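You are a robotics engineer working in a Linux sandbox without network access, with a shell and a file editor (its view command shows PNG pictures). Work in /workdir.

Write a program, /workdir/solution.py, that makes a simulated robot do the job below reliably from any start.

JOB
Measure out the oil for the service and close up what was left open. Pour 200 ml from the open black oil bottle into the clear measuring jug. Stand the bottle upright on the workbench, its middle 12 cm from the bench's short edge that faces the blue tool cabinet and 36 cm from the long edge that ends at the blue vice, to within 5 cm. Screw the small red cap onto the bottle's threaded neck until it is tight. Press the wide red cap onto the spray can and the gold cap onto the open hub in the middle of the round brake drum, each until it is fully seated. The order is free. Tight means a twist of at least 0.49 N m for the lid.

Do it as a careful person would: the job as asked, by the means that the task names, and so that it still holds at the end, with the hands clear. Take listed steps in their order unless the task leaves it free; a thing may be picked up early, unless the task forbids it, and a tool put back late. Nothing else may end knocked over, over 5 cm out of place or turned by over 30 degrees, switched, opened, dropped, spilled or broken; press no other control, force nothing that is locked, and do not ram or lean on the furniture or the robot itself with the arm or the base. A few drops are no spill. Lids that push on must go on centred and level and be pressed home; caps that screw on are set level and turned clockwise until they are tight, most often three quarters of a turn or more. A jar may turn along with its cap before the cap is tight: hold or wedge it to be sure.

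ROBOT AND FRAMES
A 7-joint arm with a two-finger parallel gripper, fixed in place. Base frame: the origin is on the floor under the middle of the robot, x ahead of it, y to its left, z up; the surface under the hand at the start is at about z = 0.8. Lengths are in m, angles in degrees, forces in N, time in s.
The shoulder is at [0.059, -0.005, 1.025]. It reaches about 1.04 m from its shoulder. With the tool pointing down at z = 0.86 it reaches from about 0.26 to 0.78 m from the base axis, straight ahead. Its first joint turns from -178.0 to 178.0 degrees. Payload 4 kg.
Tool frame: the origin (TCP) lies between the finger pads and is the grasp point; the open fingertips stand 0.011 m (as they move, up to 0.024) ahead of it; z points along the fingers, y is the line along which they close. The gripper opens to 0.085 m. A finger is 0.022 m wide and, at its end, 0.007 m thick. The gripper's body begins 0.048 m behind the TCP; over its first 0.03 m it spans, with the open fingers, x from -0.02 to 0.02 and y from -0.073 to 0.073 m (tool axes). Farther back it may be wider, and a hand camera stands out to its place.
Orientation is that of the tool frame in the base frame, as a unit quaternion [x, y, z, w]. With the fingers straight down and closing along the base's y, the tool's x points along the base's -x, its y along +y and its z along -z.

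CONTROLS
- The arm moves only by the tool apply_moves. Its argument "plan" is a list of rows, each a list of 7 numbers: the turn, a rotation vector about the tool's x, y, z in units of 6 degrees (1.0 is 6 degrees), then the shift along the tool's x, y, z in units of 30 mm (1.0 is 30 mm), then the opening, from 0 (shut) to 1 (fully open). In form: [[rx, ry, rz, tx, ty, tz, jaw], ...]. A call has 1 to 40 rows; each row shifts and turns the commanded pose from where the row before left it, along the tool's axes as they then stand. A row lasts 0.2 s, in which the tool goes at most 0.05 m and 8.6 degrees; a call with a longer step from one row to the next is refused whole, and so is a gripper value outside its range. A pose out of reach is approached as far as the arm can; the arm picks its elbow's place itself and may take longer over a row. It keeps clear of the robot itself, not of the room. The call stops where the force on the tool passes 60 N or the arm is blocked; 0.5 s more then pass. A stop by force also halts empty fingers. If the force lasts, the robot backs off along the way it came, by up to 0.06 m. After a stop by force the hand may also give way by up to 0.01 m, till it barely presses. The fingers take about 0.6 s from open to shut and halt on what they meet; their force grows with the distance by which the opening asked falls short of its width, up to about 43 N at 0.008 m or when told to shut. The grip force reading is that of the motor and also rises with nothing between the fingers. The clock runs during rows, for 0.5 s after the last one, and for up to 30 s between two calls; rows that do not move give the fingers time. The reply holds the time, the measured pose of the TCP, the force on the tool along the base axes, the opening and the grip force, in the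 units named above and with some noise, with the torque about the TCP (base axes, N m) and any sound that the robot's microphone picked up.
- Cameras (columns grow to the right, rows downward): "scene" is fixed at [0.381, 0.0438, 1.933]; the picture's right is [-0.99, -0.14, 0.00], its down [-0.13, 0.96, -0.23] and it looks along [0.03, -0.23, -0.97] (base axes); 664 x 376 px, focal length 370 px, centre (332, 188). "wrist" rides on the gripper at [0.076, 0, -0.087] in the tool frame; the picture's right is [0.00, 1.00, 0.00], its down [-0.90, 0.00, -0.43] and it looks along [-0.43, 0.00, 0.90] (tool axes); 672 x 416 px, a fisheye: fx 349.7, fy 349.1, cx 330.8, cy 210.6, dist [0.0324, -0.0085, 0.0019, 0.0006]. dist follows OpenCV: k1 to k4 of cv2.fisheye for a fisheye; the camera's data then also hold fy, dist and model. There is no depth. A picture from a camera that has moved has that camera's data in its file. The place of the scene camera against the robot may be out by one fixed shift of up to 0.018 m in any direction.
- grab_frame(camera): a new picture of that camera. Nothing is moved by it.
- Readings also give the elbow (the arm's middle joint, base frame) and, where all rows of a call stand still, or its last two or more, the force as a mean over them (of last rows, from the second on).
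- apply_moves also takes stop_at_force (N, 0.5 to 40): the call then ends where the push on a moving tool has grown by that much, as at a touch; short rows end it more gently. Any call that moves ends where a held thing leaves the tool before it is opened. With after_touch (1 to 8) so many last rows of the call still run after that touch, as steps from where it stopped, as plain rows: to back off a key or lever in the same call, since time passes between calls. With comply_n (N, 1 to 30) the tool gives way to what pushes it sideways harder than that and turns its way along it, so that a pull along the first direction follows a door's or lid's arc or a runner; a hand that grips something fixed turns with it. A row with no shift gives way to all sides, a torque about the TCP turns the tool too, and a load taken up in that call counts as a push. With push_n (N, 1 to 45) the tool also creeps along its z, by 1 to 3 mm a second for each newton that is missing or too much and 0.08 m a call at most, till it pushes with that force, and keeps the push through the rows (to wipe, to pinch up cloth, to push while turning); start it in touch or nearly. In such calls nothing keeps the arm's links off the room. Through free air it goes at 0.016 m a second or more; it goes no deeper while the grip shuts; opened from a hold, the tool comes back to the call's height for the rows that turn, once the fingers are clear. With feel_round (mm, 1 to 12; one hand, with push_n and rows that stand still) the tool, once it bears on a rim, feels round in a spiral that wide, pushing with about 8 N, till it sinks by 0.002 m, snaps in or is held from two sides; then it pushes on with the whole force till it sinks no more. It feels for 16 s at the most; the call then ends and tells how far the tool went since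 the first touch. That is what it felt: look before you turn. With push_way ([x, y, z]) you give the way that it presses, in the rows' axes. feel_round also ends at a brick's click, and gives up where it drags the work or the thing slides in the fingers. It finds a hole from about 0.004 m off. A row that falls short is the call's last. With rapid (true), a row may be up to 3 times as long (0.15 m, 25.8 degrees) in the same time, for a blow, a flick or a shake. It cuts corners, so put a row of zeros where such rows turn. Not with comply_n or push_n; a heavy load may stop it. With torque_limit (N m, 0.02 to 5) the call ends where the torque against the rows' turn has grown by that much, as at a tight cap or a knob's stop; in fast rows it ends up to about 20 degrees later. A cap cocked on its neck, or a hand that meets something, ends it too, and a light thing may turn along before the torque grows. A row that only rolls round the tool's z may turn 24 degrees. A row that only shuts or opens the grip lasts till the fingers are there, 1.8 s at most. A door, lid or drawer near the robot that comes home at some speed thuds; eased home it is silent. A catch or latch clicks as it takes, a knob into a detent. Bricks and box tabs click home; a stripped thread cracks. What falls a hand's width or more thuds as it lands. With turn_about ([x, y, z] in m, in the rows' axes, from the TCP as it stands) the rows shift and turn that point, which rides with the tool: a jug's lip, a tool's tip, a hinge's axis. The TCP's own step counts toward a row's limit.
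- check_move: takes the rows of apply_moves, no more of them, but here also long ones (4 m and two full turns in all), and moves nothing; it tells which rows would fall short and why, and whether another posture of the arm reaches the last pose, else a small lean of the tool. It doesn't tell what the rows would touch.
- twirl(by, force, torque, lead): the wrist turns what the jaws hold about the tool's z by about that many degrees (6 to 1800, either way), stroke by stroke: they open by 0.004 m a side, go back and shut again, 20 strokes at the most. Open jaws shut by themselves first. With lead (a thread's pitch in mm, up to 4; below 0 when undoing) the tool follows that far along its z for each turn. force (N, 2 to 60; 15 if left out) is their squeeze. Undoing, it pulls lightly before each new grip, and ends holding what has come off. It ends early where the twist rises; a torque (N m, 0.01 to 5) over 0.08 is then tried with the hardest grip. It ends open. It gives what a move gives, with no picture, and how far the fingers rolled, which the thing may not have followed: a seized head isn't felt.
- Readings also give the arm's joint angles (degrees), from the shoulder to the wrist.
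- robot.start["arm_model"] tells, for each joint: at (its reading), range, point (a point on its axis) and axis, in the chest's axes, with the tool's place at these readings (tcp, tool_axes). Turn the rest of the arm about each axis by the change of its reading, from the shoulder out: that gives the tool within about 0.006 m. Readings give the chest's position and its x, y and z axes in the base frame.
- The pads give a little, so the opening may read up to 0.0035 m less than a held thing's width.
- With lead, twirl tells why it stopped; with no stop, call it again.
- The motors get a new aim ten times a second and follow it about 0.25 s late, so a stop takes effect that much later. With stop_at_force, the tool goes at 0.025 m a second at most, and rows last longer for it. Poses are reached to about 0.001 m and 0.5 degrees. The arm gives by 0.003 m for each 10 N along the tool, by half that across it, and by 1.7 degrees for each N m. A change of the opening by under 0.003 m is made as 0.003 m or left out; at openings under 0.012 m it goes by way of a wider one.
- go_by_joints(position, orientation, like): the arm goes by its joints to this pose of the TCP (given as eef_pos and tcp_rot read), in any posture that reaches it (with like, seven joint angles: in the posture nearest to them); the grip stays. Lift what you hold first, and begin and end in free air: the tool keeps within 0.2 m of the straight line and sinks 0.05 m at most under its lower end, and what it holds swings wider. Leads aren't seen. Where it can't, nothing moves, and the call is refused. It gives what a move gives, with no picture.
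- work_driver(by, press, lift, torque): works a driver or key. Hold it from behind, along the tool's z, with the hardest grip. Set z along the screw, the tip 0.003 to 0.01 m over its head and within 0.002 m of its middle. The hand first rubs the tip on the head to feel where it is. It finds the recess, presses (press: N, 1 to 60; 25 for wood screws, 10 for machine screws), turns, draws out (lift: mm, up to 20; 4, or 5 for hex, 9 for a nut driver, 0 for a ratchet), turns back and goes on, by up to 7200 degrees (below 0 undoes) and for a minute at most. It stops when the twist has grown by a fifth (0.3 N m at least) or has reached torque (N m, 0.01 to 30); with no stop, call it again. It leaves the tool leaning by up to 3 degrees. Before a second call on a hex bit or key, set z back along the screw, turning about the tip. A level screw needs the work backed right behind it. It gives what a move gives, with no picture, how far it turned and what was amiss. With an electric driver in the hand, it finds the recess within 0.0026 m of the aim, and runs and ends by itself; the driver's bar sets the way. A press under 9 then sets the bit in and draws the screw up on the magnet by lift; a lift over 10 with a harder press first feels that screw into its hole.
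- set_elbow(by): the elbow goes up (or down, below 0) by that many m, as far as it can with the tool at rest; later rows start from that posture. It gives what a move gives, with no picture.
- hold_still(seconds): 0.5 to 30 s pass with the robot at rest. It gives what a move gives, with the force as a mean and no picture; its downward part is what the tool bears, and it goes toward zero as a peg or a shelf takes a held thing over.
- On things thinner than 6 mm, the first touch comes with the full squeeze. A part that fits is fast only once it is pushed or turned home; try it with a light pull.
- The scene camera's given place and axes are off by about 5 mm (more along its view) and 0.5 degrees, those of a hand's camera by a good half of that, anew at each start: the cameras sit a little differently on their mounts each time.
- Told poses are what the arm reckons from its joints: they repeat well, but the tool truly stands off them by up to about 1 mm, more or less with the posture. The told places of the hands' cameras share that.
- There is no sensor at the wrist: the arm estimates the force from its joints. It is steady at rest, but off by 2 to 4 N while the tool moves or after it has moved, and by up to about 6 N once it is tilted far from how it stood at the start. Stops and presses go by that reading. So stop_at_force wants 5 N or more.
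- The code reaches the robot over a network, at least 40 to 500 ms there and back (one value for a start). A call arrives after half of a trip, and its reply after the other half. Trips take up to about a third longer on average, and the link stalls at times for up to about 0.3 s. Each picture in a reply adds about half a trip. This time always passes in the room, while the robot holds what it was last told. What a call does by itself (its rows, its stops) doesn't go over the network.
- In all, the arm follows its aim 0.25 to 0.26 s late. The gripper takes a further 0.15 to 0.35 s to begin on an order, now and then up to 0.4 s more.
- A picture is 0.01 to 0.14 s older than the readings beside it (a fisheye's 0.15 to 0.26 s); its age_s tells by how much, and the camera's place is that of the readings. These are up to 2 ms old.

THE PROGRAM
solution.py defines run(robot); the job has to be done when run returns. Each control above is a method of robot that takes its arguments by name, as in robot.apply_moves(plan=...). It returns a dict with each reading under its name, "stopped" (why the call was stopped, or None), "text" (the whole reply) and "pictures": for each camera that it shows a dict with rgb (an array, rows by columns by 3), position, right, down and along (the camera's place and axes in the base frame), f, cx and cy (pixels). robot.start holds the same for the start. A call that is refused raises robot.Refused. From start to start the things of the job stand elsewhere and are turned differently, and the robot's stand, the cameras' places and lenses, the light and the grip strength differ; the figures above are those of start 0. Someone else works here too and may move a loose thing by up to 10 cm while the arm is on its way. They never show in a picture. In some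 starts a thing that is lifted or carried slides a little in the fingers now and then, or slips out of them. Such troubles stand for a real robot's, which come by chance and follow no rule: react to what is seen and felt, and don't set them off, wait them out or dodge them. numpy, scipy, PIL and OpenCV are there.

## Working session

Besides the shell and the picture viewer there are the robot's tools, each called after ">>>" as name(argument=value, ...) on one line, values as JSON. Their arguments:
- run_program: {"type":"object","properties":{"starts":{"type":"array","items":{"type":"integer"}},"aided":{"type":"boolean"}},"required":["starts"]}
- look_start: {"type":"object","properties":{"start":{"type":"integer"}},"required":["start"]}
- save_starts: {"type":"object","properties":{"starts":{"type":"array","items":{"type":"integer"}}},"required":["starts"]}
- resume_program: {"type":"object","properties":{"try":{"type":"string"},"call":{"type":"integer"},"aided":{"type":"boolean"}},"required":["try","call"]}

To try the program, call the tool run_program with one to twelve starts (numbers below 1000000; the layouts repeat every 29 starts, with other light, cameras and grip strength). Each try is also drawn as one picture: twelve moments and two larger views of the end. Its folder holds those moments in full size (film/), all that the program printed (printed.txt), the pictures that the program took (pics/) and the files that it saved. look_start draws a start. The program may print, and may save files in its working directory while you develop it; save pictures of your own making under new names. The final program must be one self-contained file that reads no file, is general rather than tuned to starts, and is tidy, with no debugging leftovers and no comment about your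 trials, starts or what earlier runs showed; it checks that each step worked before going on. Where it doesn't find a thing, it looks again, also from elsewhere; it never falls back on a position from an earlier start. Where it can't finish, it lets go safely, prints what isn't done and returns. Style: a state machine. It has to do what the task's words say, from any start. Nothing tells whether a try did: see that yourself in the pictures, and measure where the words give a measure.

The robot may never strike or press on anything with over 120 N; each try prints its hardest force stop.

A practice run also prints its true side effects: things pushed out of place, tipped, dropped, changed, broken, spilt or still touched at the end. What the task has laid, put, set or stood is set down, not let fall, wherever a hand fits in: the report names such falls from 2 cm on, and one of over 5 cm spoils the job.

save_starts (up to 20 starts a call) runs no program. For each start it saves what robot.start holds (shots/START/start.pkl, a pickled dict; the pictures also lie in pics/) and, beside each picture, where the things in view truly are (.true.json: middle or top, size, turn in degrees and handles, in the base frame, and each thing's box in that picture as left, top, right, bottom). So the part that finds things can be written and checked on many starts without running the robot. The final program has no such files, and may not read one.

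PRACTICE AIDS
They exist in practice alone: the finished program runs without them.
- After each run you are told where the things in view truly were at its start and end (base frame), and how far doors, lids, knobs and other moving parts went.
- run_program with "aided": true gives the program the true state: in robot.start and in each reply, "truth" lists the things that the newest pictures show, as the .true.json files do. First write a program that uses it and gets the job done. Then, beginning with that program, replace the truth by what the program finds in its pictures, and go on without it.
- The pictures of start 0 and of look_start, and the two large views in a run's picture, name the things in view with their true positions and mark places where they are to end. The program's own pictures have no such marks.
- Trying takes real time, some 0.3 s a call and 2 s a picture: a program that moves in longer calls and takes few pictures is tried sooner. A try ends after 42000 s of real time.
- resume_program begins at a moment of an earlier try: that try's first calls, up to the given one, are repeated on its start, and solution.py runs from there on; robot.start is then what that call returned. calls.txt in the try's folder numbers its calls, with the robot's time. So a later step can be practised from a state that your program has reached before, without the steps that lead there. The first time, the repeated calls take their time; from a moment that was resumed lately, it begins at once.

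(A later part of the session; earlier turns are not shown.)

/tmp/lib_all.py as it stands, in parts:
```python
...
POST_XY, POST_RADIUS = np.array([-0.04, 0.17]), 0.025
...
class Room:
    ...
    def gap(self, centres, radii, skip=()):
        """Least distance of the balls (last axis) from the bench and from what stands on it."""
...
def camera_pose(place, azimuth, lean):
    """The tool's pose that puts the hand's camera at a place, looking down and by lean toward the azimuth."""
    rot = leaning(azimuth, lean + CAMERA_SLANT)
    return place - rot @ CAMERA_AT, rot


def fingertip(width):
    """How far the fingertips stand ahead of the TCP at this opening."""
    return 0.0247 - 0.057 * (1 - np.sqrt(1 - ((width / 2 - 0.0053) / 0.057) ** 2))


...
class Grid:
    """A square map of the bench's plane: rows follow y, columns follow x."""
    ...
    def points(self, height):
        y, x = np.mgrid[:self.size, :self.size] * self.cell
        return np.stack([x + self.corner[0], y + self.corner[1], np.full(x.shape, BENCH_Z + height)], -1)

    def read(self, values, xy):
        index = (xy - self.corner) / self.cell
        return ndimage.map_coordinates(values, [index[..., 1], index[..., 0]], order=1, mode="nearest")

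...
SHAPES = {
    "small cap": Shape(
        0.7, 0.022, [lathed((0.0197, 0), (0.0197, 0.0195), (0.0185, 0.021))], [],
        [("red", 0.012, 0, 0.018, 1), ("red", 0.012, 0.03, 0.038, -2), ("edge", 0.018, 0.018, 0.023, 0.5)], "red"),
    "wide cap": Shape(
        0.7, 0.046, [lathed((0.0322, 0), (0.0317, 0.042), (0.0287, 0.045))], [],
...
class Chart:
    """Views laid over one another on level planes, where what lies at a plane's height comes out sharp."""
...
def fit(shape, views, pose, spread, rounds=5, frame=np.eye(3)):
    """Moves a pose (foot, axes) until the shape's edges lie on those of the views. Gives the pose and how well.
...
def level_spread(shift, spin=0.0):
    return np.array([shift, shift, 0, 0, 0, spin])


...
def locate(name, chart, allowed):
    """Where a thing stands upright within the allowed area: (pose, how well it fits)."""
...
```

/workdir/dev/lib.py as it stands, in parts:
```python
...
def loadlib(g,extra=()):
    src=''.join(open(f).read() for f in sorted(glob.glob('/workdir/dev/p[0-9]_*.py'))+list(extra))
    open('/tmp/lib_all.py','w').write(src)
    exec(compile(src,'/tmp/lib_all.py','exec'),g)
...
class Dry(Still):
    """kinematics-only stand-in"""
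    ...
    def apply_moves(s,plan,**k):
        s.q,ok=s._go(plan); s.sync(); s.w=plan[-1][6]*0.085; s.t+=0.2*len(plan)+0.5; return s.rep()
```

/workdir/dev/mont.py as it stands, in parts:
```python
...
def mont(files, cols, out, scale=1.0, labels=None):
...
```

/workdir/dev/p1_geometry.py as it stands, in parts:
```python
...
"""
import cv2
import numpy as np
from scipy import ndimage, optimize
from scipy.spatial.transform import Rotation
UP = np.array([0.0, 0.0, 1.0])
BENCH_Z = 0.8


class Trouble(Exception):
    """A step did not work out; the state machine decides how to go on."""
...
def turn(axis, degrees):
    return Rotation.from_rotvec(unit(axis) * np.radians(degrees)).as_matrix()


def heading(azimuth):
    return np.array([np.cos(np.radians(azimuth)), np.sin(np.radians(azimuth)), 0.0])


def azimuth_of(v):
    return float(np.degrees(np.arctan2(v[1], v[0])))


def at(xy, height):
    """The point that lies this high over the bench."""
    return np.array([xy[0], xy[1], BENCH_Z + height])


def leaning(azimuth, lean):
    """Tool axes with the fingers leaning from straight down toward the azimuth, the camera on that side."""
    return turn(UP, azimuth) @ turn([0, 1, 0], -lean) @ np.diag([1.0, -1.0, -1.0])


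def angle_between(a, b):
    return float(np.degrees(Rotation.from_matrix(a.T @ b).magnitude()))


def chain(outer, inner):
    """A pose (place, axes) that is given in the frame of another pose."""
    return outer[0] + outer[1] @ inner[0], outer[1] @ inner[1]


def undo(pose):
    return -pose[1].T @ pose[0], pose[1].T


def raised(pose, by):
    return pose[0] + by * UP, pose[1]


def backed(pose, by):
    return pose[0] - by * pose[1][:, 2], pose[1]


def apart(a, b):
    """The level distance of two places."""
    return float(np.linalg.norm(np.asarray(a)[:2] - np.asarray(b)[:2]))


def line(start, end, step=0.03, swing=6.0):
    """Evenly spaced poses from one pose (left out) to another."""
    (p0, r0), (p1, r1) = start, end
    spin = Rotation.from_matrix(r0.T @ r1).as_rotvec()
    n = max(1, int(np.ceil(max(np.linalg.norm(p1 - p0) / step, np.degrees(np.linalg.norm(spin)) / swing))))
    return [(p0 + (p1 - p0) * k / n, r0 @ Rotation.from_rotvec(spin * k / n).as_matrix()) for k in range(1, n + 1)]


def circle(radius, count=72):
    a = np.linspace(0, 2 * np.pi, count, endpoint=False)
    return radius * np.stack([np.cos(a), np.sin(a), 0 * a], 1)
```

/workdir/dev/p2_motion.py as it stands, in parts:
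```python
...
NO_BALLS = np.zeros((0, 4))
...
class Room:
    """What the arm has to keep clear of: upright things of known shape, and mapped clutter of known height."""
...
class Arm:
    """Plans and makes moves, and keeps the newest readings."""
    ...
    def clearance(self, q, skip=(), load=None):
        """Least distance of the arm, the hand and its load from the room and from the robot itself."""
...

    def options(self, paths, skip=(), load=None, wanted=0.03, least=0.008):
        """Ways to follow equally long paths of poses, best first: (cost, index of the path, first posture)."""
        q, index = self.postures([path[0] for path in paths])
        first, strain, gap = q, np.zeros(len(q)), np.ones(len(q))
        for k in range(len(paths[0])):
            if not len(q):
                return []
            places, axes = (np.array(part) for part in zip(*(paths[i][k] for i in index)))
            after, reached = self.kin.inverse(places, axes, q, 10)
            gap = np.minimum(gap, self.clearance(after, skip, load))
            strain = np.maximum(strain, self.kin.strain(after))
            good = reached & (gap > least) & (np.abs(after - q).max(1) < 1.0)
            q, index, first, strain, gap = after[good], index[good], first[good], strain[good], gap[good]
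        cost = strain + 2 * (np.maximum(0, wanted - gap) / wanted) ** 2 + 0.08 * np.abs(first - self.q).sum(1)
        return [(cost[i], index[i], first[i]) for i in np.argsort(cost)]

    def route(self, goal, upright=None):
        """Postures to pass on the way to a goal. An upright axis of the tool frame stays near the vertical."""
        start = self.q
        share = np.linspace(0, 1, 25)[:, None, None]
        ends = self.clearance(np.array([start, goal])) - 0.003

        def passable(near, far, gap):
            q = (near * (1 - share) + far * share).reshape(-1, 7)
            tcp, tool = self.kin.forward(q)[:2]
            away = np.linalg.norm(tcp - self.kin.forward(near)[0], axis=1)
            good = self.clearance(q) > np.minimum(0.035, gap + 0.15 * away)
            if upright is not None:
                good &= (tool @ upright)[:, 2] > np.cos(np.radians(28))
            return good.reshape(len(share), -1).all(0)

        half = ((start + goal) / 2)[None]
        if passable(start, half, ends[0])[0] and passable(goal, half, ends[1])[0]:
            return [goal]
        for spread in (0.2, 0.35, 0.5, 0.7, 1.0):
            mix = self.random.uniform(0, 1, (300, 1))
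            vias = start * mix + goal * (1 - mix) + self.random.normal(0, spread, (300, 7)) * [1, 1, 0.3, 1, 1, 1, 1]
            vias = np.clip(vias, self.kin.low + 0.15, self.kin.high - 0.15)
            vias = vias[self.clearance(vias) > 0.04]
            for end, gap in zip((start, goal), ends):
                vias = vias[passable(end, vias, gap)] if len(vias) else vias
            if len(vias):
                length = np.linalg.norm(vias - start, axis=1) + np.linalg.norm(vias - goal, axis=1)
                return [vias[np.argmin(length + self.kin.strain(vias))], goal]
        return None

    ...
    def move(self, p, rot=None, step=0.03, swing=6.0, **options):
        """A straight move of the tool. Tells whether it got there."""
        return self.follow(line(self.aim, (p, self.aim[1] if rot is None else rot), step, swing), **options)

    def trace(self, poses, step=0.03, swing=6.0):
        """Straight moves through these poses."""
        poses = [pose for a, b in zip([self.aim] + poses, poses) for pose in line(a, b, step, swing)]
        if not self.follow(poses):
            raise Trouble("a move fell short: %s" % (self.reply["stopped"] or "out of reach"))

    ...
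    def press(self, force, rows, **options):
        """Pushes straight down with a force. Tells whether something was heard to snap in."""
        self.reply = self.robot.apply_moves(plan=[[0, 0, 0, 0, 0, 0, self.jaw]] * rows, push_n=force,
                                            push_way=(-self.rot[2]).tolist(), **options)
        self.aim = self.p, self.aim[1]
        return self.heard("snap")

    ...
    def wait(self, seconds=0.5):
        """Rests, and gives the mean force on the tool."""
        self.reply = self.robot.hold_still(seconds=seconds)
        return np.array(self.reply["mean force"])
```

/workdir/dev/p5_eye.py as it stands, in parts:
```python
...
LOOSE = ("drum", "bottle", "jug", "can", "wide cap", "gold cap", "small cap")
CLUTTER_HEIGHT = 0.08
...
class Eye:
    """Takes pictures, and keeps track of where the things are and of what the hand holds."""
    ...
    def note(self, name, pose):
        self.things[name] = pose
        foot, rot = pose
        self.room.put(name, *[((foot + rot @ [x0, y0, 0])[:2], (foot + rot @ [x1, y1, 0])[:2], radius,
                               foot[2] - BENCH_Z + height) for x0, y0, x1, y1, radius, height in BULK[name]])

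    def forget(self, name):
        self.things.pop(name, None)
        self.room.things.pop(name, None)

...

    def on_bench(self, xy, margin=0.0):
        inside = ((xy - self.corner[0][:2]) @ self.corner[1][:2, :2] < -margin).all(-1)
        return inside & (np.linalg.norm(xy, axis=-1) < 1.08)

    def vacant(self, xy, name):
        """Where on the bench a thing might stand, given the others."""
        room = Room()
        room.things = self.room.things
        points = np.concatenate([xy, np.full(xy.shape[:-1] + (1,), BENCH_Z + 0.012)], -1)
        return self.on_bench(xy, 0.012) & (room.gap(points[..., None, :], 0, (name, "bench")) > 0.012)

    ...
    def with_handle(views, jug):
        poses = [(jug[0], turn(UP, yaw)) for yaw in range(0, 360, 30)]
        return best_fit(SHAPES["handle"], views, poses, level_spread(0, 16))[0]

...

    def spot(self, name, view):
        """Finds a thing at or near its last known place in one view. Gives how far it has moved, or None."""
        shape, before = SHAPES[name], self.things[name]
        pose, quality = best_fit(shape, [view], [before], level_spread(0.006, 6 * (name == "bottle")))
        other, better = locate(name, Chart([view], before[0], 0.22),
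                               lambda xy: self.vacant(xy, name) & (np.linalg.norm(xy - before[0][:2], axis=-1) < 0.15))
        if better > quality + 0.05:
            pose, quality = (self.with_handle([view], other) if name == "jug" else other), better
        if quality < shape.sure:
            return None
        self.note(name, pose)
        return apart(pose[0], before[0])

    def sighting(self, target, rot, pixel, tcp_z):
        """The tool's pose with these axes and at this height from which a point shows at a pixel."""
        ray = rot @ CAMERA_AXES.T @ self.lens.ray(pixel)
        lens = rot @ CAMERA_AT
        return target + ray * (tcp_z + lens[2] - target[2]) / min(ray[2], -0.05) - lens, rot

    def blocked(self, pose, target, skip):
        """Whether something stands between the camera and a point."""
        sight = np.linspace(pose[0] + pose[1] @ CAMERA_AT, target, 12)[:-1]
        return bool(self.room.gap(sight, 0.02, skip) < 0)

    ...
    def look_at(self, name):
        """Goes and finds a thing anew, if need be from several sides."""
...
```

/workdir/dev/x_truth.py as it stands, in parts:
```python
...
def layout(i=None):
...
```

View /workdir/dev/v.png

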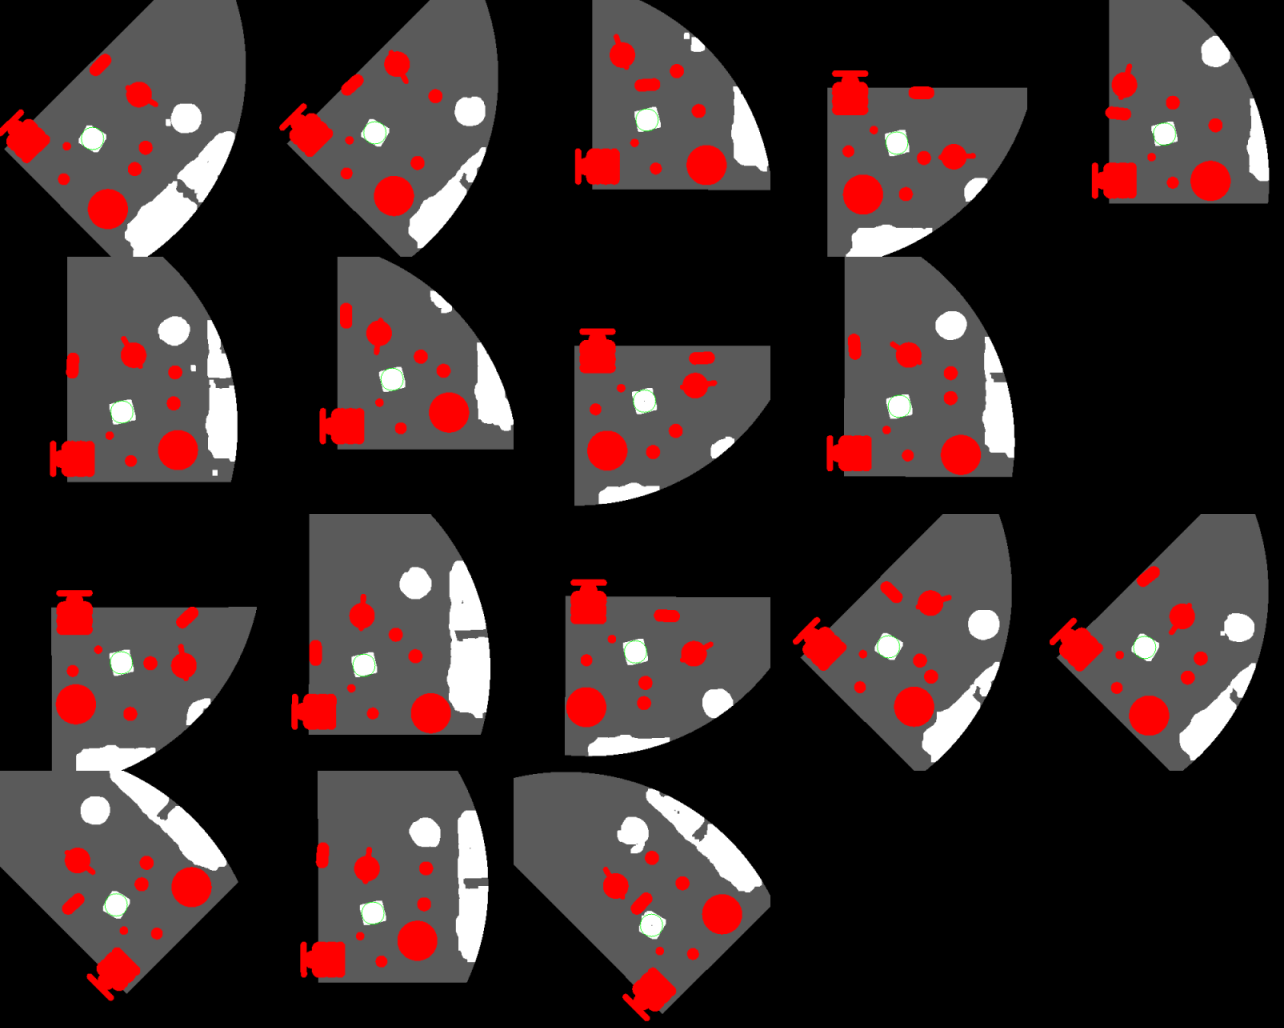

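```bash
cd /workdir/dev && python3 - <<'E'
s=open('p1_geometry.py').read()
s=s.replace('''"""
import cv2
''','''"""
from collections import Counter, namedtuple

import cv2
''')
s=s.replace('''BENCH_Z = 0.8
''','''LEVEL = np.eye(3)
BENCH_Z = 0.8
''')
s=s.replace('''def angle_between(a, b):''','''def facing(rot):
    """The azimuth that leaning() takes for these tool axes."""
    return azimuth_of(rot[:, 1]) + 90


def wrapped(degrees, period=360):
    return (degrees + period / 2) % period - period / 2


def angle_between(a, b):''')
s=s.replace('''def apart(a, b):''','''def rolled(pose, by):
    return pose[0], pose[1] @ turn(UP, by)


def apart(a, b):''')
open('p1_geometry.py','w').write(s)

s=open('p2_motion.py').read()
s=s.replace('''    def options(self, paths, skip=(), load=None, wanted=0.03, least=0.008):
        """Ways to follow equally long paths of poses, best first: (cost, index of the path, first posture)."""
''','''    def options(self, paths, skip=(), load=None, laden=99, wanted=0.03, least=0.008):
        """Ways to follow equally long paths of poses, best first: (cost, index of the path, first posture).

        The load is in the hand for as many poses as laden tells.
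        """
''')
s=s.replace("self.clearance(after, skip, load))","self.clearance(after, skip, load if k < laden else NO_BALLS))")
s=s.replace('''    def route(self, goal, upright=None):''','''    def price(self, paths, **limits):
        """The cost of the best way to follow one of these paths."""
        return min((option[0] for option in self.options(paths, **limits)), default=50)

    def route(self, goal, upright=None):''')
open('p2_motion.py','w').write(s)

s=open('p5_eye.py').read()
s=s.replace('''    def spot(self, name, view):
        """Finds a thing at or near its last known place in one view. Gives how far it has moved, or None."""
        shape, before = SHAPES[name], self.things[name]
        pose, quality = best_fit(shape, [view], [before], level_spread(0.006, 6 * (name == "bottle")))
        other, better = locate(name, Chart([view], before[0], 0.22),
                               lambda xy: self.vacant(xy, name) & (np.linalg.norm(xy - before[0][:2], axis=-1) < 0.15))
        if better > quality + 0.05:
            pose, quality = (self.with_handle([view], other) if name == "jug" else other), better
''','''    def spot(self, name, *views):
        """Finds a thing at or near its last known place. Gives how far it has moved, or None."""
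        shape, before = SHAPES[name], self.things[name]
        pose, quality = best_fit(shape, views, [before], level_spread(0.006, 6 * (name == "bottle")))
        other, better = locate(name, Chart(views, before[0], 0.22),
                               lambda xy: self.vacant(xy, name) & (np.linalg.norm(xy - before[0][:2], axis=-1) < 0.15))
        if better > quality + 0.05:
            pose, quality = (self.with_handle(views, other) if name == "jug" else other), better
''')
s=s.replace('''    def on_bench(self''','''    def refit_load(self, name, view):
        """Corrects how a held cap sits between the fingers."""
        before = chain(self.arm.pose, self.held[name])
        spread = np.array([0.007, 0.001, 0.007, 1, 10, 0])
        pose, quality = fit(SHAPES[name], [view], before, spread, 6, self.arm.rot)
        pose, quality = fit(SHAPES[name], [view], pose, spread / 3, 6, self.arm.rot)
        if quality > 1.15 * fit(SHAPES[name], [view], before, spread / 8, 3, self.arm.rot)[1]:
            self.held[name] = chain(undo(self.arm.pose), pose)

    def on_bench(self''')
open('p5_eye.py','w').write(s)
E
cat > p6_job.py <<'E'
# --------------------------------------------------------------------------------------------------------- job

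# seat: what it goes on; width: as the jaws read it; ask: the opening that grips it; low: how far the fingers stay
# above its foot; rim: the seat's top; home: the height of its foot when it is on; push: what the grip can press.
Cap = namedtuple("Cap", "seat width ask low rim home push")
CAPS = {"gold cap": Cap("drum", 0.0496, 0.0, 0.012, 0.068, 0.060, 24),
        "wide cap": Cap("can", 0.0612, 0.056, 0.006, 0.161, 0.130, 14),
        "small cap": Cap("bottle", 0.0393, 0.0, 0.003, 0.223, 0.205, 10)}
# Each thing that is carried, as balls about its foot.
LOADS = {"gold cap": np.array([[0, 0, 0.015, 0.028]]), "wide cap": np.array([[0, 0, 0.022, 0.036]]),
         "small cap": np.array([[0, 0, 0.011, 0.021]]),
         "bottle": np.array([[x, 0, z, 0.029] for x in (-0.032, 0, 0.032) for z in (0.02, 0.052, 0.084, 0.116, 0.148)]
                            + [[0, 0, 0.2, 0.022]])}
AROUND = range(-150, 181, 30)
OPEN = 0.085
BOTTLE_WIDTH = 0.0552
OIL_WANTED, OIL_NEWTONS_PER_ML, STEEPEST = 200, 0.00853, 102
TIGHT_TORQUE = 0.62
GOAL_FROM_CORNER = np.array([-0.12, -0.36, 0])
WEDGE_FROM_VICE = np.array([-0.092, -0.035, 0])
DUTIES = {"gold cap": "the gold cap is not pressed home on the hub",
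          "wide cap": "the wide cap is not pressed home on the spray can",
          "oil": "the oil is not measured out",
          "bottle": "the bottle does not stand at its place",
          "small cap": "the small cap is not tight on the bottle"}


def cap_grip(name, azimuth, lean):
    """The tool's pose that holds a cap, about the cap's foot."""
    cap, rot = CAPS[name], leaning(azimuth, lean)
    edge = 0.011 * min(1, lean / 25)
    height = cap.low + (0.011 - edge) * np.sin(np.radians(lean))
    return height * UP - rot @ [-edge, 0, fingertip(cap.width)], rot


def bottle_grip(end, pitch):
    """The tool's pose that holds the bottle by its broad faces, coming from one end."""
    palm = 0.048 * np.cos(np.radians(pitch)) - 0.02 * np.sin(np.radians(pitch))
    return 0.11 * UP - (0.066 - palm) * heading(end), leaning(end, 90 - pitch)


def tipped(jug, way, side, tilt):
    """The bottle's pose when it tips toward the azimuth way, one broad side down, its lip over the jug."""
    rot = turn(UP, way + 90 * side) @ turn([1, 0, 0], side * tilt)
    height = np.interp(tilt, (0, 30, 45, 60, 75, 100), (0.315, 0.265, 0.23, 0.205, 0.19, 0.185))
    lip = jug + height * UP - np.interp(tilt, (0, 30, 45), (0.11, 0.05, 0.02)) * heading(way)
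    return lip - rot @ [0, -side * 0.0165, 0.21], rot


def standing(grip, foot, azimuth):
    """The tool's pose, facing the azimuth, at which a thing in this grip stands upright on a place."""
    return chain((foot, turn(UP, azimuth - facing(grip[1]))), grip)


def as_load(name, pose):
    """A thing's balls in the tool frame, given its pose there."""
    return np.column_stack([LOADS[name][:, :3] @ pose[1].T + pose[0], LOADS[name][:, 3]])


class Job:
    """The state machine. Each state is a method that returns the next state; a Trouble leads to recover."""

    def __init__(self, robot):
        self.robot, self.room = robot, Room()
        self.arm = Arm(robot, self.room)
        self.eye = Eye(robot, self.arm, self.room)
        self.todo = list(DUTIES)
        self.duty = "survey"
        self.failures = Counter()
        self.oil, self.tilt = 0.0, 30.0

    def run(self):
        state = self.survey
        while state:
            try:
                state = state()
            except (Trouble, self.robot.Refused) as trouble:
                print("%s: %s" % (state.__name__, trouble))
                self.failures[self.duty] += 1
                state = self.recover if sum(self.failures.values()) < 12 else None
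        for duty in self.todo:
            print("Not done:", DUTIES[duty])

    # States

    def survey(self):
        self.duty = "survey"
        fitted = [name for name in CAPS if name not in self.todo]
        names = [name for name in LOOSE if name not in fitted + [CAPS[cap].seat for cap in fitted]]
        for swing in (0, 12, -12):
            self.eye.survey(names, swing)
            names = [name for name in names if name not in self.eye.things]
            if not names:
                break
        return self.choose

    def choose(self):
        ready = [duty for duty in self.todo if self.failures[duty] < 4 and not ("oil" in self.todo and duty in ("bottle", "small cap"))
                 and not ("bottle" in self.todo and duty == "small cap")]
        if not ready:
            return self.finish
        self.duty = min(ready, key=self.failures.get if False else lambda duty: self.failures[duty])
        return self.take_cap if self.duty in CAPS else self.take_bottle

    def take_cap(self):
        name, cap = self.duty, CAPS[self.duty]
        seat = self.place_of(cap.seat)
        grips, costs = [], []
        for lean in (0,) if name == "small cap" else (0, 15, 25, 35, 45, 55):
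            grip = cap_grip(name, 0, lean)
            onward = self.arm.price(self.ways_onto(seat, grip), skip=(cap.seat, name), load=as_load(name, undo(grip)))
            grips += [cap_grip(name, azimuth, lean) for azimuth in AROUND]
            costs += [onward + lean / 60] * len(AROUND)
        self.take(name, grips, costs, cap.ask, cap.width)
        return self.set_cap

    def set_cap(self):
        arm, eye, name, cap = self.arm, self.eye, self.duty, CAPS[self.duty]
        paths = self.ways_onto(self.place_of(cap.seat), undo(eye.held[name]))
        path = paths[arm.reach(paths, skip=(cap.seat,))]
        view = eye.snap()
        eye.refit_load(name, view)
        moved = eye.spot(cap.seat, eye.past_load(view))
        if moved is None:
            raise Trouble("the %s is not where it was" % cap.seat)
        if moved > 0.015:
            return self.set_cap
        home = standing(undo(eye.held[name]), at(self.place_of(cap.seat), cap.home), facing(path[2][1]))
        arm.trace([raised(home, cap.rim - cap.home + 0.03), raised(home, cap.rim - cap.home + 0.008)], 0.02)
        arm.touch(home[0] + 0.003 * UP, 8)
        snapped = arm.press(cap.push, 5, feel_round=5)
        self.holds(name, cap.width)
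        foot = chain(arm.pose, eye.held[name])[0]
        if not snapped and foot[2] > BENCH_Z + cap.home + 0.005:
            raise Trouble("the %s does not go onto its seat" % name)
        if name == "small cap":
            return self.run_down
        self.let_go(name, (at(foot, cap.home), LEVEL))
        arm.trace([raised(arm.aim, 0.07)], 0.02)
        return self.check_cap if snapped else self.press_cap

    def press_cap(self):
        """Presses the cap home from above with the shut fingertips."""
        arm, name = self.arm, self.duty
        top = self.place_of(name) + SHAPES[name].height * UP
        arm.grip(0)
        edge = 0.011 * (arm.aim[1][2, 0] > 0.05)
        p = top - arm.aim[1] @ [-edge, 0, fingertip(0.01)]
        arm.trace([(p + 0.05 * UP, arm.aim[1]), (p + 0.006 * UP, arm.aim[1])], 0.02)
        snapped = any(arm.press(force, 12) for force in (20, 33, 45))
        arm.trace([raised(arm.aim, 0.07)], 0.02)
        arm.grip(OPEN)
        if not snapped:
            raise Trouble("the %s did not snap home" % name)
        return self.check_cap

    def check_cap(self):
        self.todo.remove(self.duty)
        return self.choose

    def take_bottle(self):
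        jug = self.place_of("jug")
        grips, costs = [], []
        for pitch in (10, 22, 35):
            grip = bottle_grip(0, pitch)
            limits = dict(load=as_load("bottle", undo(grip)))
            onward = self.arm.price(self.ways_to_goal(grip)[0], skip=("bottle", "bench"), laden=3, **limits)
            if "oil" in self.todo:
                onward += self.arm.price(self.ways_to_pour(jug, grip)[0], skip=("bottle",), wanted=0.02, **limits)
            grips += [grip, bottle_grip(180, pitch)]
            costs += [onward + abs(pitch - 22) / 40] * 2
        self.take("bottle", grips, costs, 0, BOTTLE_WIDTH)
        return self.measure if "oil" in self.todo else self.stand_bottle

    def measure(self):
        """With the bottle upright in the hand, finds the jug and reads how much oil is in it."""
        arm, eye = self.arm, self.eye
        grip, jug = undo(eye.held["bottle"]), self.place_of("jug")
        paths, costs = [], []
        for azimuth in AROUND:
            for height in (0.05, 0.11, 0.17):
                for column in (125, 537):
                    p, rot = standing(grip, at(jug, height), azimuth)
                    paths.append([eye.sighting(jug + 0.04 * UP, rot, (column, 215), p[2])])
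                    costs.append(10 * height + 5 * eye.blocked(paths[-1][0], jug + 0.02 * UP, ("jug",)))
        arm.reach(paths, costs, eye.held["bottle"][1][:, 2], least=0.02, wanted=0.05)
        view = eye.past_load(eye.snap())
        moved = eye.spot("jug", view)
        if moved is None:
            raise Trouble("the jug is not where it was")
        if moved > 0.03:
            return self.measure
        self.oil = read_oil(view, self.place_of("jug"))
        if self.oil is None:
            raise Trouble("the oil's level can't be made out")
        if self.oil < OIL_WANTED - 7:
            return self.pour
        self.todo.remove("oil")
        self.duty = "bottle"
        return self.stand_bottle

    def pour(self):
        """Tips the bottle step by step, and meters the oil by how the load lightens while the arm is at rest."""
        arm = self.arm
        grip, jug = undo(self.eye.held["bottle"]), self.place_of("jug")
        paths, choices = self.ways_to_pour(jug, grip)
        way, side = choices[arm.reach(paths, upright=grip[1][2], wanted=0.02)]

        def tip(start, end, swing):
            tilts = np.linspace(start, end, int(np.ceil(abs(end - start) / swing)) + 1)[1:]
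            arm.trace([chain(tipped(jug, way, side, tilt), grip) for tilt in tilts], 0.045, 8)

        missing = OIL_WANTED - self.oil
        amount = missing - 15 if missing > 60 else missing
        tip(0, self.tilt, 4)
        poured, since = 0.0, arm.reply["time"]
        while True:
            brisk = float(np.clip((amount - poured) / 15, 1.2, 5))
            flowed, rate = self.meter(amount - poured, brisk, since)
            poured, since = poured + flowed, arm.reply["time"]
            if poured + rate > amount or self.tilt >= STEEPEST:
                break
            step = np.interp(self.tilt, (50, 80), (4, 1.5)) * np.clip((amount - poured) / 120, 0.3, 1)
            tip(self.tilt, self.tilt + step, 4)
            self.tilt += step
        tip(self.tilt, 0, 5)
        if self.tilt >= STEEPEST and poured < 5:
            raise Trouble("no more oil comes")
        self.tilt -= 0.5
        return self.measure

    def stand_bottle(self):
        arm, eye = self.arm, self.eye
        paths, costs = self.ways_to_goal(undo(eye.held["bottle"]))
        path = paths[arm.reach(paths, costs, eye.held["bottle"][1][:, 2], skip=("bench",), laden=3)]
        self.set_down("bottle", path[2])
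        arm.trace([backed(arm.aim, 0.07), path[-1]], 0.02)
        self.todo.remove("bottle")
        return self.choose

    def run_down(self):
        """Turns the small cap down its thread, until the bottle goes round with it."""
        arm, eye = self.arm, self.eye
        for _ in range(4):
            before = eye.things["bottle"]
            self.screw([10] * 29, push_n=18)
            view = eye.past_load(eye.snap())
            guesses = [(before[0], turn(UP, yaw)) for yaw in range(0, 180, 20)]
            pose, quality = best_fit(SHAPES["bottle"], [view], guesses, level_spread(0.008, 12))
            if quality < SHAPES["bottle"].sure:
                raise Trouble("the bottle does not show under the hand")
            eye.note("bottle", pose)
            arm.grip(0.06)
            if abs(wrapped(azimuth_of(pose[1][:, 0]) - azimuth_of(before[1][:, 0]), 180)) > 8:
                self.let_go("small cap", (at(arm.p, CAPS["small cap"].home), LEVEL))
                arm.trace([raised(arm.aim, 0.05)])
                return self.wedge
            self.screw([-20] * 14 + [-10])
            arm.grip(0)
        raise Trouble("the small cap does not take the thread")

    def wedge(self):
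        """Carries the bottle by its cap to the vice, whose back keeps it from turning, and tightens the cap there."""
        arm, eye = self.arm, self.eye
        bottle, vice = eye.things["bottle"], eye.things["vice"]
        start = at(self.place_of("small cap"), 0), bottle[1]
        grips = [raised(cap_grip("small cap", end, 0), CAPS["small cap"].home) for end in (0, 180)]
        wedge = vice[0] + vice[1] @ WEDGE_FROM_VICE
        paths, costs, choices = [], [], []
        for grip in grips:
            for yaw in (90, -90):
                for lift, aside in ((0.022, 0.02), (0.022, 0.035), (0.022, 0.005), (0.05, 0.02), (0.1, 0.02)):
                    end = wedge, vice[1] @ turn(UP, yaw)
                    near = wedge + vice[1] @ [-aside, 0, 0], end[1]
                    far = near[0] + vice[1] @ [0, -0.07, 0], end[1]
                    way = [raised(pose, lift) for pose in (start, *line(start, far, count=5), *line(far, near, count=2))]
                    paths.append([chain(pose, grip) for pose in way])
                    costs.append(20 * lift)
                    choices.append((grip, end))
        index = arm.reach([[raised(path[0], 0.03)] + path + [rolled(path[-1], 45)] for path in paths], costs,
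                          skip=("bottle", "small cap", "bench"), load=as_load("bottle", undo(grips[0])), laden=9,
                          wanted=0.015, least=0.002)
        path, (grip, end) = paths[index], choices[index]
        arm.trace([chain(start, grip)], 0.015)
        arm.grip(0)
        self.holds("small cap", CAPS["small cap"].width)
        self.hold("bottle", undo(grip))
        arm.trace(path, 0.015, 5)
        snug = chain(end, grip)
        arm.trace([raised((snug[0] + vice[1] @ [-0.006, 0, 0], snug[1]), 0.003), raised(snug, 0.002)], 0.004)
        tight = self.tighten()
        arm.trace([raised(arm.aim, 0.012)], 0.004)
        arm.trace(path[::-1], 0.012, 4)
        self.set_down("bottle", chain(start, grip))
        arm.trace([raised(arm.aim, 0.08)])
        if not tight:
            raise Trouble("the small cap did not come tight")
        self.todo.remove("small cap")
        return self.choose

    def recover(self):
        return self.finish

    def finish(self):
        self.arm.move(self.arm.p + 0.05 * UP)

    # Steps that the states share

    def place_of(self, name):
        if name not in self.eye.things:
            raise Trouble("the %s has not been found" % name)
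        return self.eye.things[name][0]

    def ways_onto(self, seat, grip):
        """Paths that bring the cap onto its seat, each beginning where the seat is in view."""
        cap, paths = CAPS[self.duty], []
        for azimuth in AROUND:
            home = standing(grip, at(seat, cap.home), azimuth_of(seat) + azimuth)
            over = raised(home, cap.rim - cap.home + 0.03)
            look = self.eye.sighting(at(seat, cap.rim), home[1], (331, 130), over[0][2] + 0.04)
            turns = [rolled(home, by) for by in range(50, 301, 50)] if self.duty == "small cap" else []
            paths.append([look, over, home] + turns)
        return paths

    @staticmethod
    def ways_to_pour(jug, grip):
        choices = [(way, side) for way in range(0, 360, 20) for side in (1, -1)]
        tilts = np.linspace(0, STEEPEST, 8)
        return [[chain(tipped(jug, *choice, tilt), grip) for tilt in tilts] for choice in choices], choices

    def ways_to_goal(self, grip):
        corner, rot = self.eye.corner
        paths, costs = [], []
        for offset in [np.zeros(3), *circle(0.022, 6)]:
            for azimuth in AROUND:
                down = standing(grip, corner + rot @ (GOAL_FROM_CORNER + offset), azimuth_of(rot[:, 0]) + azimuth)
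                clear = backed(down, 0.07)
                paths.append([raised(down, 0.12), raised(down, 0.06), down, backed(down, 0.035), clear, raised(clear, 0.14)])
                costs.append(40 * np.linalg.norm(offset))
        return paths, costs

    def take(self, name, grips, costs, ask, width):
        """Grips a thing in the best of several ways (the tool's poses about its foot) and lifts it."""
        arm, eye = self.arm, self.eye
        for _ in range(4):
            self.place_of(name)
            paths = [[raised(backed(pose, 0.07), 0.12), raised(backed(pose, 0.07), 0.06), backed(pose, 0.07),
                      backed(pose, 0.035), pose, raised(pose, 0.06)]
                     for pose in (chain(eye.things[name], grip) for grip in grips)]
            index = arm.reach(paths, costs, skip=(name, "bench"))
            views = [eye.snap()]
            moved = eye.spot(name, *views)
            if moved is not None and moved < 0.015:
                arm.trace([paths[index][2]])
                moved = eye.spot(name, eye.snap(), *views[:name == "bottle"])
                if moved is not None and moved < 0.01:
                    break
                arm.trace([paths[index][0]])
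            if moved is None:
                eye.look_at(name)
        else:
            raise Trouble("the %s does not stay in place" % name)
        pose = chain(eye.things[name], grips[index])
        arm.trace([backed(pose, 0.06)])
        if arm.touch(pose[0], 10):
            raise Trouble("the hand met something on its way to the %s" % name)
        arm.grip(ask)
        self.holds(name, width)
        p, rot = chain(undo(arm.pose), eye.things[name])
        self.hold(name, (p - (p + rot @ [0, 0, 0.02])[1] * LEVEL[1], rot))
        arm.trace([raised(arm.aim, 0.06)], 0.015)
        self.holds(name, width)

    def holds(self, name, width):
        if abs(self.arm.width - width) > 0.004:
            raise Trouble("the fingers don't hold the %s" % name)

    def hold(self, name, pose):
        self.eye.forget(name)
        self.eye.held = {name: pose}
        self.arm.load = as_load(name, pose)

    def let_go(self, name, pose):
        self.arm.grip(OPEN)
        self.eye.held, self.arm.load = {}, NO_BALLS
        self.eye.note(name, pose)

    def set_down(self, name, down):
        """Lowers what is held until the bench bears it, and lets go."""
        arm = self.arm
        arm.trace([raised(down, 0.018)], 0.02)
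        if not arm.touch(down[0] - 0.012 * UP, 7):
            raise Trouble("the %s does not come to stand" % name)
        p, rot = chain(arm.pose, self.eye.held[name])
        self.let_go(name, (at(p, 0), turn(UP, azimuth_of(rot[:, 0]))))

    def screw(self, turns, **options):
        """Rolls the tool about its own axis, clockwise from above, by so many degrees a row."""
        arm = self.arm
        arm.reply = self.robot.apply_moves(plan=[[0, 0, by / 6, 0, 0, 0, arm.jaw] for by in turns], **options)
        arm.aim = (arm.p if options else arm.aim[0]), leaning(facing(arm.rot), 0)
        if arm.reply["stopped"]:
            raise Trouble("the turn was stopped: " + arm.reply["stopped"])

    def twist(self, count):
        """The torque against a clockwise turn. Each move shifts the reading, so this is a mean over several."""
        readings = []
        for k in range(count):
            self.screw([0.3, -0.3])
            readings.append(self.arm.reply["torque"][2])
        return float(np.mean(readings))

    def tighten(self):
        arm = self.arm
        slack = self.twist(8)
        arm.trace([raised(arm.aim, -0.011)], 0.003)
        readings = []
        for _ in range(22):
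            self.screw([1, 1])
            readings.append(arm.reply["torque"][2] - slack)
            if np.mean(readings[-3:]) > TIGHT_TORQUE - 0.1 and self.twist(6) - slack > TIGHT_TORQUE:
                return True
        return self.twist(10) - slack > 0.52

    def meter(self, amount, brisk, since):
        """Rests while oil flows briskly and less than the amount has come. Gives the millilitres and the last rate."""
        times, weights = [], []
        while True:
            weights.append(self.arm.wait(0.7)[2] / OIL_NEWTONS_PER_ML)
            times.append(self.arm.reply["time"])
            if len(times) >= 3:
                first, rate = (max(0, np.polyfit(times[part], weights[part], 1)[0]) for part in (slice(4), slice(-4, None)))
                flowed = weights[-1] - weights[0] + first * (times[0] - since)
                if rate < brisk or flowed + rate > amount:
                    return (flowed if flowed > 4 else 0.0), rate


def run(robot):
    Job(robot).run()
E
python3 - <<'E'
s=open('/workdir/dev/p1_geometry.py').read()
s=s.replace('''def line(start, end, step=0.03, swing=6.0):''','''def line(start, end, step=0.03, swing=6.0, count=None):''')
s=s.replace("n = max(1, int(np.ceil(max(","n = count or max(1, int(np.ceil(max(")
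open('/workdir/dev/p1_geometry.py','w').write(s)
E
cat > plan29.py <<'E'
# dry planning over all layouts with truth instead of vision
from lib import *
loadlib(globals(),['x_truth.py'])
class TrueEye(Eye):
    def survey(s,names,swing=0):
        T=s.T; Rb=turn(UP,T['yaw']); s.corner=at(T['corner'],0),Rb; s.note('vice',(at(T['B'](.2545,.43),0),Rb))
        T['jug']=T['jugbox']-0.015*heading(T['jug_yaw'])[:2]
        for n in names:
            k=n.split()[0]; s.note(n,(at(T[k],0),turn(UP,T.get(k+'_yaw',0))))
        g=Grid(0.6*heading(azimuth_of(s.middle)),0.6,0.003); xy=g.points(0)[...,:2]; b=(xy-T['B'](0,0))@Rb[:2,:2]
        d=np.minimum(np.linalg.norm(xy-T['head'],axis=-1)-0.068,np.hypot(np.maximum(0,b[...,0]+0.36),np.maximum(0,0.1-b[...,1])))
        s.room.layers=[(g,d,CLUTTER_HEIGHT)]
        s.arm.reach([[camera_pose(at(0.53*heading(azimuth_of(s.middle)-24),0.52),azimuth_of(s.middle)-24,-3)]])
    def snap(s): return None
    def past_load(s,v): return v
    def refit_load(s,*a): pass
    def spot(s,*a): return 0.0
read_oil=lambda *a: LV.pop(0)
def best_fit(sh,v,g,sp): return (g[0][0],turn(UP,77)),1
Job.holds=lambda *a:None
Job.tighten=lambda s:(s.screw([2]*22),True)[1]
Job.meter=lambda s,*a:(30 if s.tilt>88 else 0,0)
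Arm.heard=lambda *a:True
_touch=Arm.touch
def touch(s,p,f): _touch(s,p,f); return f==7
Arm.touch=touch
_reach=Arm.reach
def reach(s,paths,costs=None,upright=None,**k):
    o=s.options(paths,**k); t=time.time(); i=_reach(s,paths,costs,upright,**k); c=min(x[0] for x in o if x[1]==i)
    R=paths[i][-1][1]; print('%s %d/%.1f/%.0f'%(sys._getframe(1).f_code.co_name[:9],len(o),c,np.degrees(np.arccos(-np.clip(R[2,2],-1,1)))),end='|'); return i
Arm.reach=reach
for i in map(int,sys.argv[1:]):
    LV=[0,200]; rb=Dry(i,Kinematics); j=Job(rb); j.eye=TrueEye(rb,j.arm,j.room); j.eye.T=layout(i); t=time.time(); print(i,end=' ')
    j.run(); print(' %.0fs'%(time.time()-t))
E
export OMP_NUM_THREADS=1; (python3 plan29.py $(seq 0 2 28) > /tmp/a0 2>&1 & python3 plan29.py $(seq 1 2 28) > /tmp/a1 2>&1; wait); cat /tmp/a0 /tmp/a1
```

```text
0 survey 3/0.4/22|take 311/0.1/15|set_cap 13/0.2/15|take 84/0.3/15|set_cap 29/0.1/15|take_bottle: no way found for the arm
Not done: the oil is not measured out
Not done: the bottle does not stand at its place
Not done: the small cap is not tight on the bottle
 5s
2 survey 3/0.2/23|take 327/0.1/15|set_cap 9/0.2/15|take 91/0.1/15|set_cap 15/0.1/15|take 10/1.7/55|measure 166/0.3/55|pour 55/1.4/97|measure 166/0.2/55|stand_bot 178/0.3/55|take 20/0.3/0|set_cap 9/0.6/0|run_down: the small cap does not take the thread
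Not done: the small cap is not tight on the bottle
 17s
4 survey 3/0.6/23|take 320/0.1/0|set_cap 57/0.2/0|take 165/0.1/15|set_cap 14/0.1/15|take 4/1.3/55|measure 107/0.5/55|pour 20/1.1/97|measure 107/0.6/55|stand_bot 130/0.4/55|take 40/0.3/0|set_cap 5/0.3/0|wedge 45/0.4/0| 13s
6 survey 3/0.3/23|take 317/0.1/15|set_cap 11/0.2/15|take 117/0.2/15|set_cap 41/0.1/15|take 18/1.3/55|measure 110/0.1/55|pour 21/1.2/97|measure 110/0.3/55|stand_bot 147/0.3/55|take 29/0.3/0|set_cap 6/0.5/0|wedge 57/0.4/0| 13s
8 survey 3/0.5/23|take 329/0.1/15|set_cap 27/0.2/15|take 74/0.1/35|set_cap 5/0.4/35|take 12/1.3/55|measure 128/0.3/55|pour 30/0.8/97|measure 128/0.2/55|stand_bot 157/0.4/55|take 30/0.6/0|set_cap 11/0.5/0|wedge 43/0.7/0| 10s
10 survey 3/0.3/23|take 262/0.1/25|set_cap 14/0.1/25|take 38/0.2/25|set_cap 20/0.2/25|take_bottle: no way found for the arm
Not done: the oil is not measured out
Not done: the bottle does not stand at its place
Not done: the small cap is not tight on the bottle
 6s
12 survey 3/0.3/23|take 304/0.1/25|set_cap 13/0.2/25|take_cap: no way found for the arm
Not done: the wide cap is not pressed home on the spray can
Not done: the oil is not measured out
Not done: the bottle does not stand at its place
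Not done: the small cap is not tight on the bottle
 3s
14 survey 3/0.4/23|take 302/0.1/25|set_cap 12/0.1/25|take 122/0.1/25|set_cap 12/0.1/25|take_bottle: no way found for the arm
Not done: the oil is not measured out
Not done: the bottle does not stand at its place
Not done: the small cap is not tight on the bottle
 5s
16 survey 3/0.3/23|take 329/0.1/15|set_cap 15/0.2/15|take 14/0.3/25|set_cap 12/0.1/25|take 16/0.6/55|measure 99/0.2/55|pour 21/0.9/97|measure 99/0.2/55|stand_bot 157/0.3/55|take 30/0.4/0|set_cap 11/0.5/0|wedge 43/0.7/0| 11s
18 survey 3/0.3/23|take 277/0.1/15|set_cap 28/0.1/15|take 71/0.2/15|set_cap 15/0.1/15|take 15/1.5/55|measure 147/0.2/55|pour 27/1.1/97|measure 147/0.2/55|stand_bot 145/0.6/55|take 40/0.6/0|set_cap 6/0.5/0|wedge 46/0.5/0| 12s
20 survey 3/0.3/23|take 329/0.1/15|set_cap 30/0.1/15|take 57/0.1/35|set_cap 12/0.1/35|take 4/0.8/68|measure 85/0.5/68|pour: no way found for the arm
Not done: the oil is not measured out
Not done: the bottle does not stand at its place
Not done: the small cap is not tight on the bottle
 7s
22 survey 3/0.3/23|take 329/0.1/15|set_cap 16/0.1/15|take 95/0.1/25|set_cap 12/0.1/25|take 22/0.4/55|measure 144/0.1/55|pour 33/0.8/97|measure 144/0.2/55|stand_bot 150/0.1/55|take 29/0.3/0|set_cap 8/0.3/0|wedge 44/0.4/0| 11s
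24 survey 3/0.3/23|take 188/0.1/0|set_cap 58/0.1/0|take 88/0.2/35|set_cap 8/0.2/35|take 6/0.8/55|measure 164/0.2/55|pour 27/0.9/97|measure 164/0.3/55|stand_bot 150/0.5/55|take 24/0.3/0|set_cap 8/0.6/0|wedge 44/0.4/0| 14s
26 survey 3/0.3/23|take 291/0.2/25|set_cap 14/0.2/25|take 89/0.1/25|set_cap 12/0.1/25|take_bottle: no way found for the arm
Not done: the oil is not measured out
Not done: the bottle does not stand at its place
Not done: the small cap is not tight on the bottle
 5s
28 survey 4/0.3/23|take 332/0.1/15|set_cap 16/0.2/15|take 74/0.2/25|set_cap 7/0.2/25|take 20/0.5/55|measure 156/0.1/55|pour 12/1.2/97|measure 156/0.4/55|stand_bot 150/0.1/55|take 29/0.3/0|set_cap 8/0.3/0|wedge 44/0.4/0| 14s
1 survey 3/0.2/23|take 215/0.1/15|set_cap 28/0.1/15|take 55/0.1/25|set_cap 30/0.2/25|take_bottle: no way found for the arm
Not done: the oil is not measured out
Not done: the bottle does not stand at its place
Not done: the small cap is not tight on the bottle
 5s
3 survey 3/0.3/23|take 331/0.1/15|set_cap 20/0.1/15|take 58/0.1/25|set_cap 12/0.1/25|take_bottle: no way found for the arm
Not done: the oil is not measured out
Not done: the bottle does not stand at its place
Not done: the small cap is not tight on the bottle
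 6s
5 survey 3/0.5/23|take 316/0.1/15|set_cap 29/0.2/15|take 38/0.7/15|set_cap 40/0.1/15|take_bottle: no way found for the arm
Not done: the oil is not measured out
Not done: the bottle does not stand at its place
Not done: the small cap is not tight on the bottle
 6s
7 survey 3/0.3/23|take 314/0.1/15|set_cap 14/0.2/15|take 122/0.2/25|set_cap 12/0.1/25|take_bottle: no way found for the arm
Not done: the oil is not measured out
Not done: the bottle does not stand at its place
Not done: the small cap is not tight on the bottle
 5s
9 survey 3/0.2/23|take 287/0.1/25|set_cap 12/0.1/25|take_cap: no way found for the arm
Not done: the wide cap is not pressed home on the spray can
Not done: the oil is not measured out
Not done: the bottle does not stand at its place
Not done: the small cap is not tight on the bottle
 3s
11 survey 3/0.3/23|take 290/0.1/25|set_cap 3/0.2/25|take_cap: no way found for the arm
Not done: the wide cap is not pressed home on the spray can
Not done: the oil is not measured out
Not done: the bottle does not stand at its place
Not done: the small cap is not tight on the bottle
 3s
13 survey 3/0.4/23|take 185/0.2/35|set_cap 13/0.1/35|take 21/0.3/35|set_cap 13/0.1/35|take 20/0.4/55|measure 181/0.1/55|pour 29/0.9/97|measure 181/0.3/55|stand_bot 189/0.5/55|take 36/0.3/0|set_cap 10/0.3/0|wedge 48/0.5/0| 11s
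15 survey 3/0.2/23|take 253/0.2/35|set_cap 16/0.1/35|take_cap: no way found for the arm
Not done: the wide cap is not pressed home on the spray can
Not done: the oil is not measured out
Not done: the bottle does not stand at its place
Not done: the small cap is not tight on the bottle
 3s
17 survey 3/0.3/23|take 322/0.1/15|set_cap 13/0.2/15|take 40/0.1/25|set_cap 19/0.1/25|take 14/0.8/55|measure 167/0.2/55|pour 8/1.0/97|measure 167/0.2/55|stand_bot 168/0.5/55|take 35/0.3/0|set_cap 12/0.5/0|wedge 52/1.2/0| 11s
19 survey 3/0.3/22|take 299/0.1/15|set_cap 14/0.1/15|take 114/0.1/15|set_cap 27/0.1/15|take 19/1.5/55|measure 131/0.2/55|pour 10/0.8/97|measure 131/0.2/55|stand_bot 130/0.3/55|take 35/0.7/0|set_cap 6/0.5/0|wedge 45/0.4/0| 13s
21 survey 3/0.4/22|take 323/0.1/25|set_cap 14/0.2/25|take_cap: no way found for the arm
Not done: the wide cap is not pressed home on the spray can
Not done: the oil is not measured out
Not done: the bottle does not stand at its place
Not done: the small cap is not tight on the bottle
 3s
23 survey 3/0.3/23|take 308/0.1/15|set_cap 16/0.1/15|take 65/0.1/25|set_cap 27/0.2/25|take 5/0.8/55|measure 83/0.5/55|pour 15/1.3/97|measure 83/0.6/55|stand_bot 140/0.6/55|take 33/0.3/0|set_cap 11/0.4/0|wedge 50/0.4/0| 12s
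25 survey 3/0.2/23|take 282/0.1/25|set_cap 4/0.1/25|take 23/0.1/35|set_cap 8/0.1/35|take_bottle: no way found for the arm
Not done: the oil is not measured out
Not done: the bottle does not stand at its place
Not done: the small cap is not tight on the bottle
 6s
27 survey 3/0.6/23|take 293/0.1/25|set_cap 12/0.2/25|take 56/0.1/35|set_cap 4/0.1/35|take 23/0.5/55|measure 202/0.1/55|pour 23/1.0/97|measure 202/0.4/55|stand_bot 220/0.1/55|take 35/0.6/0|set_cap 10/0.6/0|wedge 72/0.1/0| 12s
```

```bash
cd /workdir/dev && cat > dbg1.py <<'E'
src=open('plan29.py').read().split("for i in map(int")[0]; exec(src)
ims=[]
for i in range(29):
    rb=Dry(i,Kinematics); j=Job(rb); j.eye=TrueEye(rb,j.arm,j.room); j.eye.T=T=layout(i); Arm.reach=_reach; j.eye.survey(LOOSE)
    g=Grid((0,0),0.62,0.004); P=g.points(0.01); Rb=turn(UP,T['yaw']); W=(P-[0,0,0.81]+[0.2,0.1,0])@Rb.T+at(T['B'](0,0),0.01)
    im=np.zeros(P.shape[:2]+(3,),np.uint8); im[j.eye.on_bench(W[...,:2])]=90
    im[j.room.gap(W[...,None,:],0,('bench',))<0]=255
    for n,c in (('bottle',(0,255,255)),('wide cap',(0,0,255)),('can',(255,0,255)),('jug',(255,200,0))):
        r=Room(); r.things={n:j.room.things[n]}; im[r.gap(W[...,None,:],0,('bench',))<0]=c
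    im[np.linalg.norm(W[...,:2]-[0.059,0],axis=-1)<0.06]=(0,255,0); im[np.linalg.norm(W[...,:2]-POST_XY,axis=-1)<0.025]=(0,155,0)
    im=np.ascontiguousarray(im[::-1][25:240,30:]); ims.append(im)
mont(ims,6,'v.png',0.9,labels=list(range(29)))
E
python3 dbg1.py
```

```text
Traceback (most recent call last):
  File "/workdir/dev/dbg1.py", line 12, in <module>
    mont(ims,6,'v.png',0.9,labels=list(range(29)))
    ^^^^
NameError: name 'mont' is not defined
```

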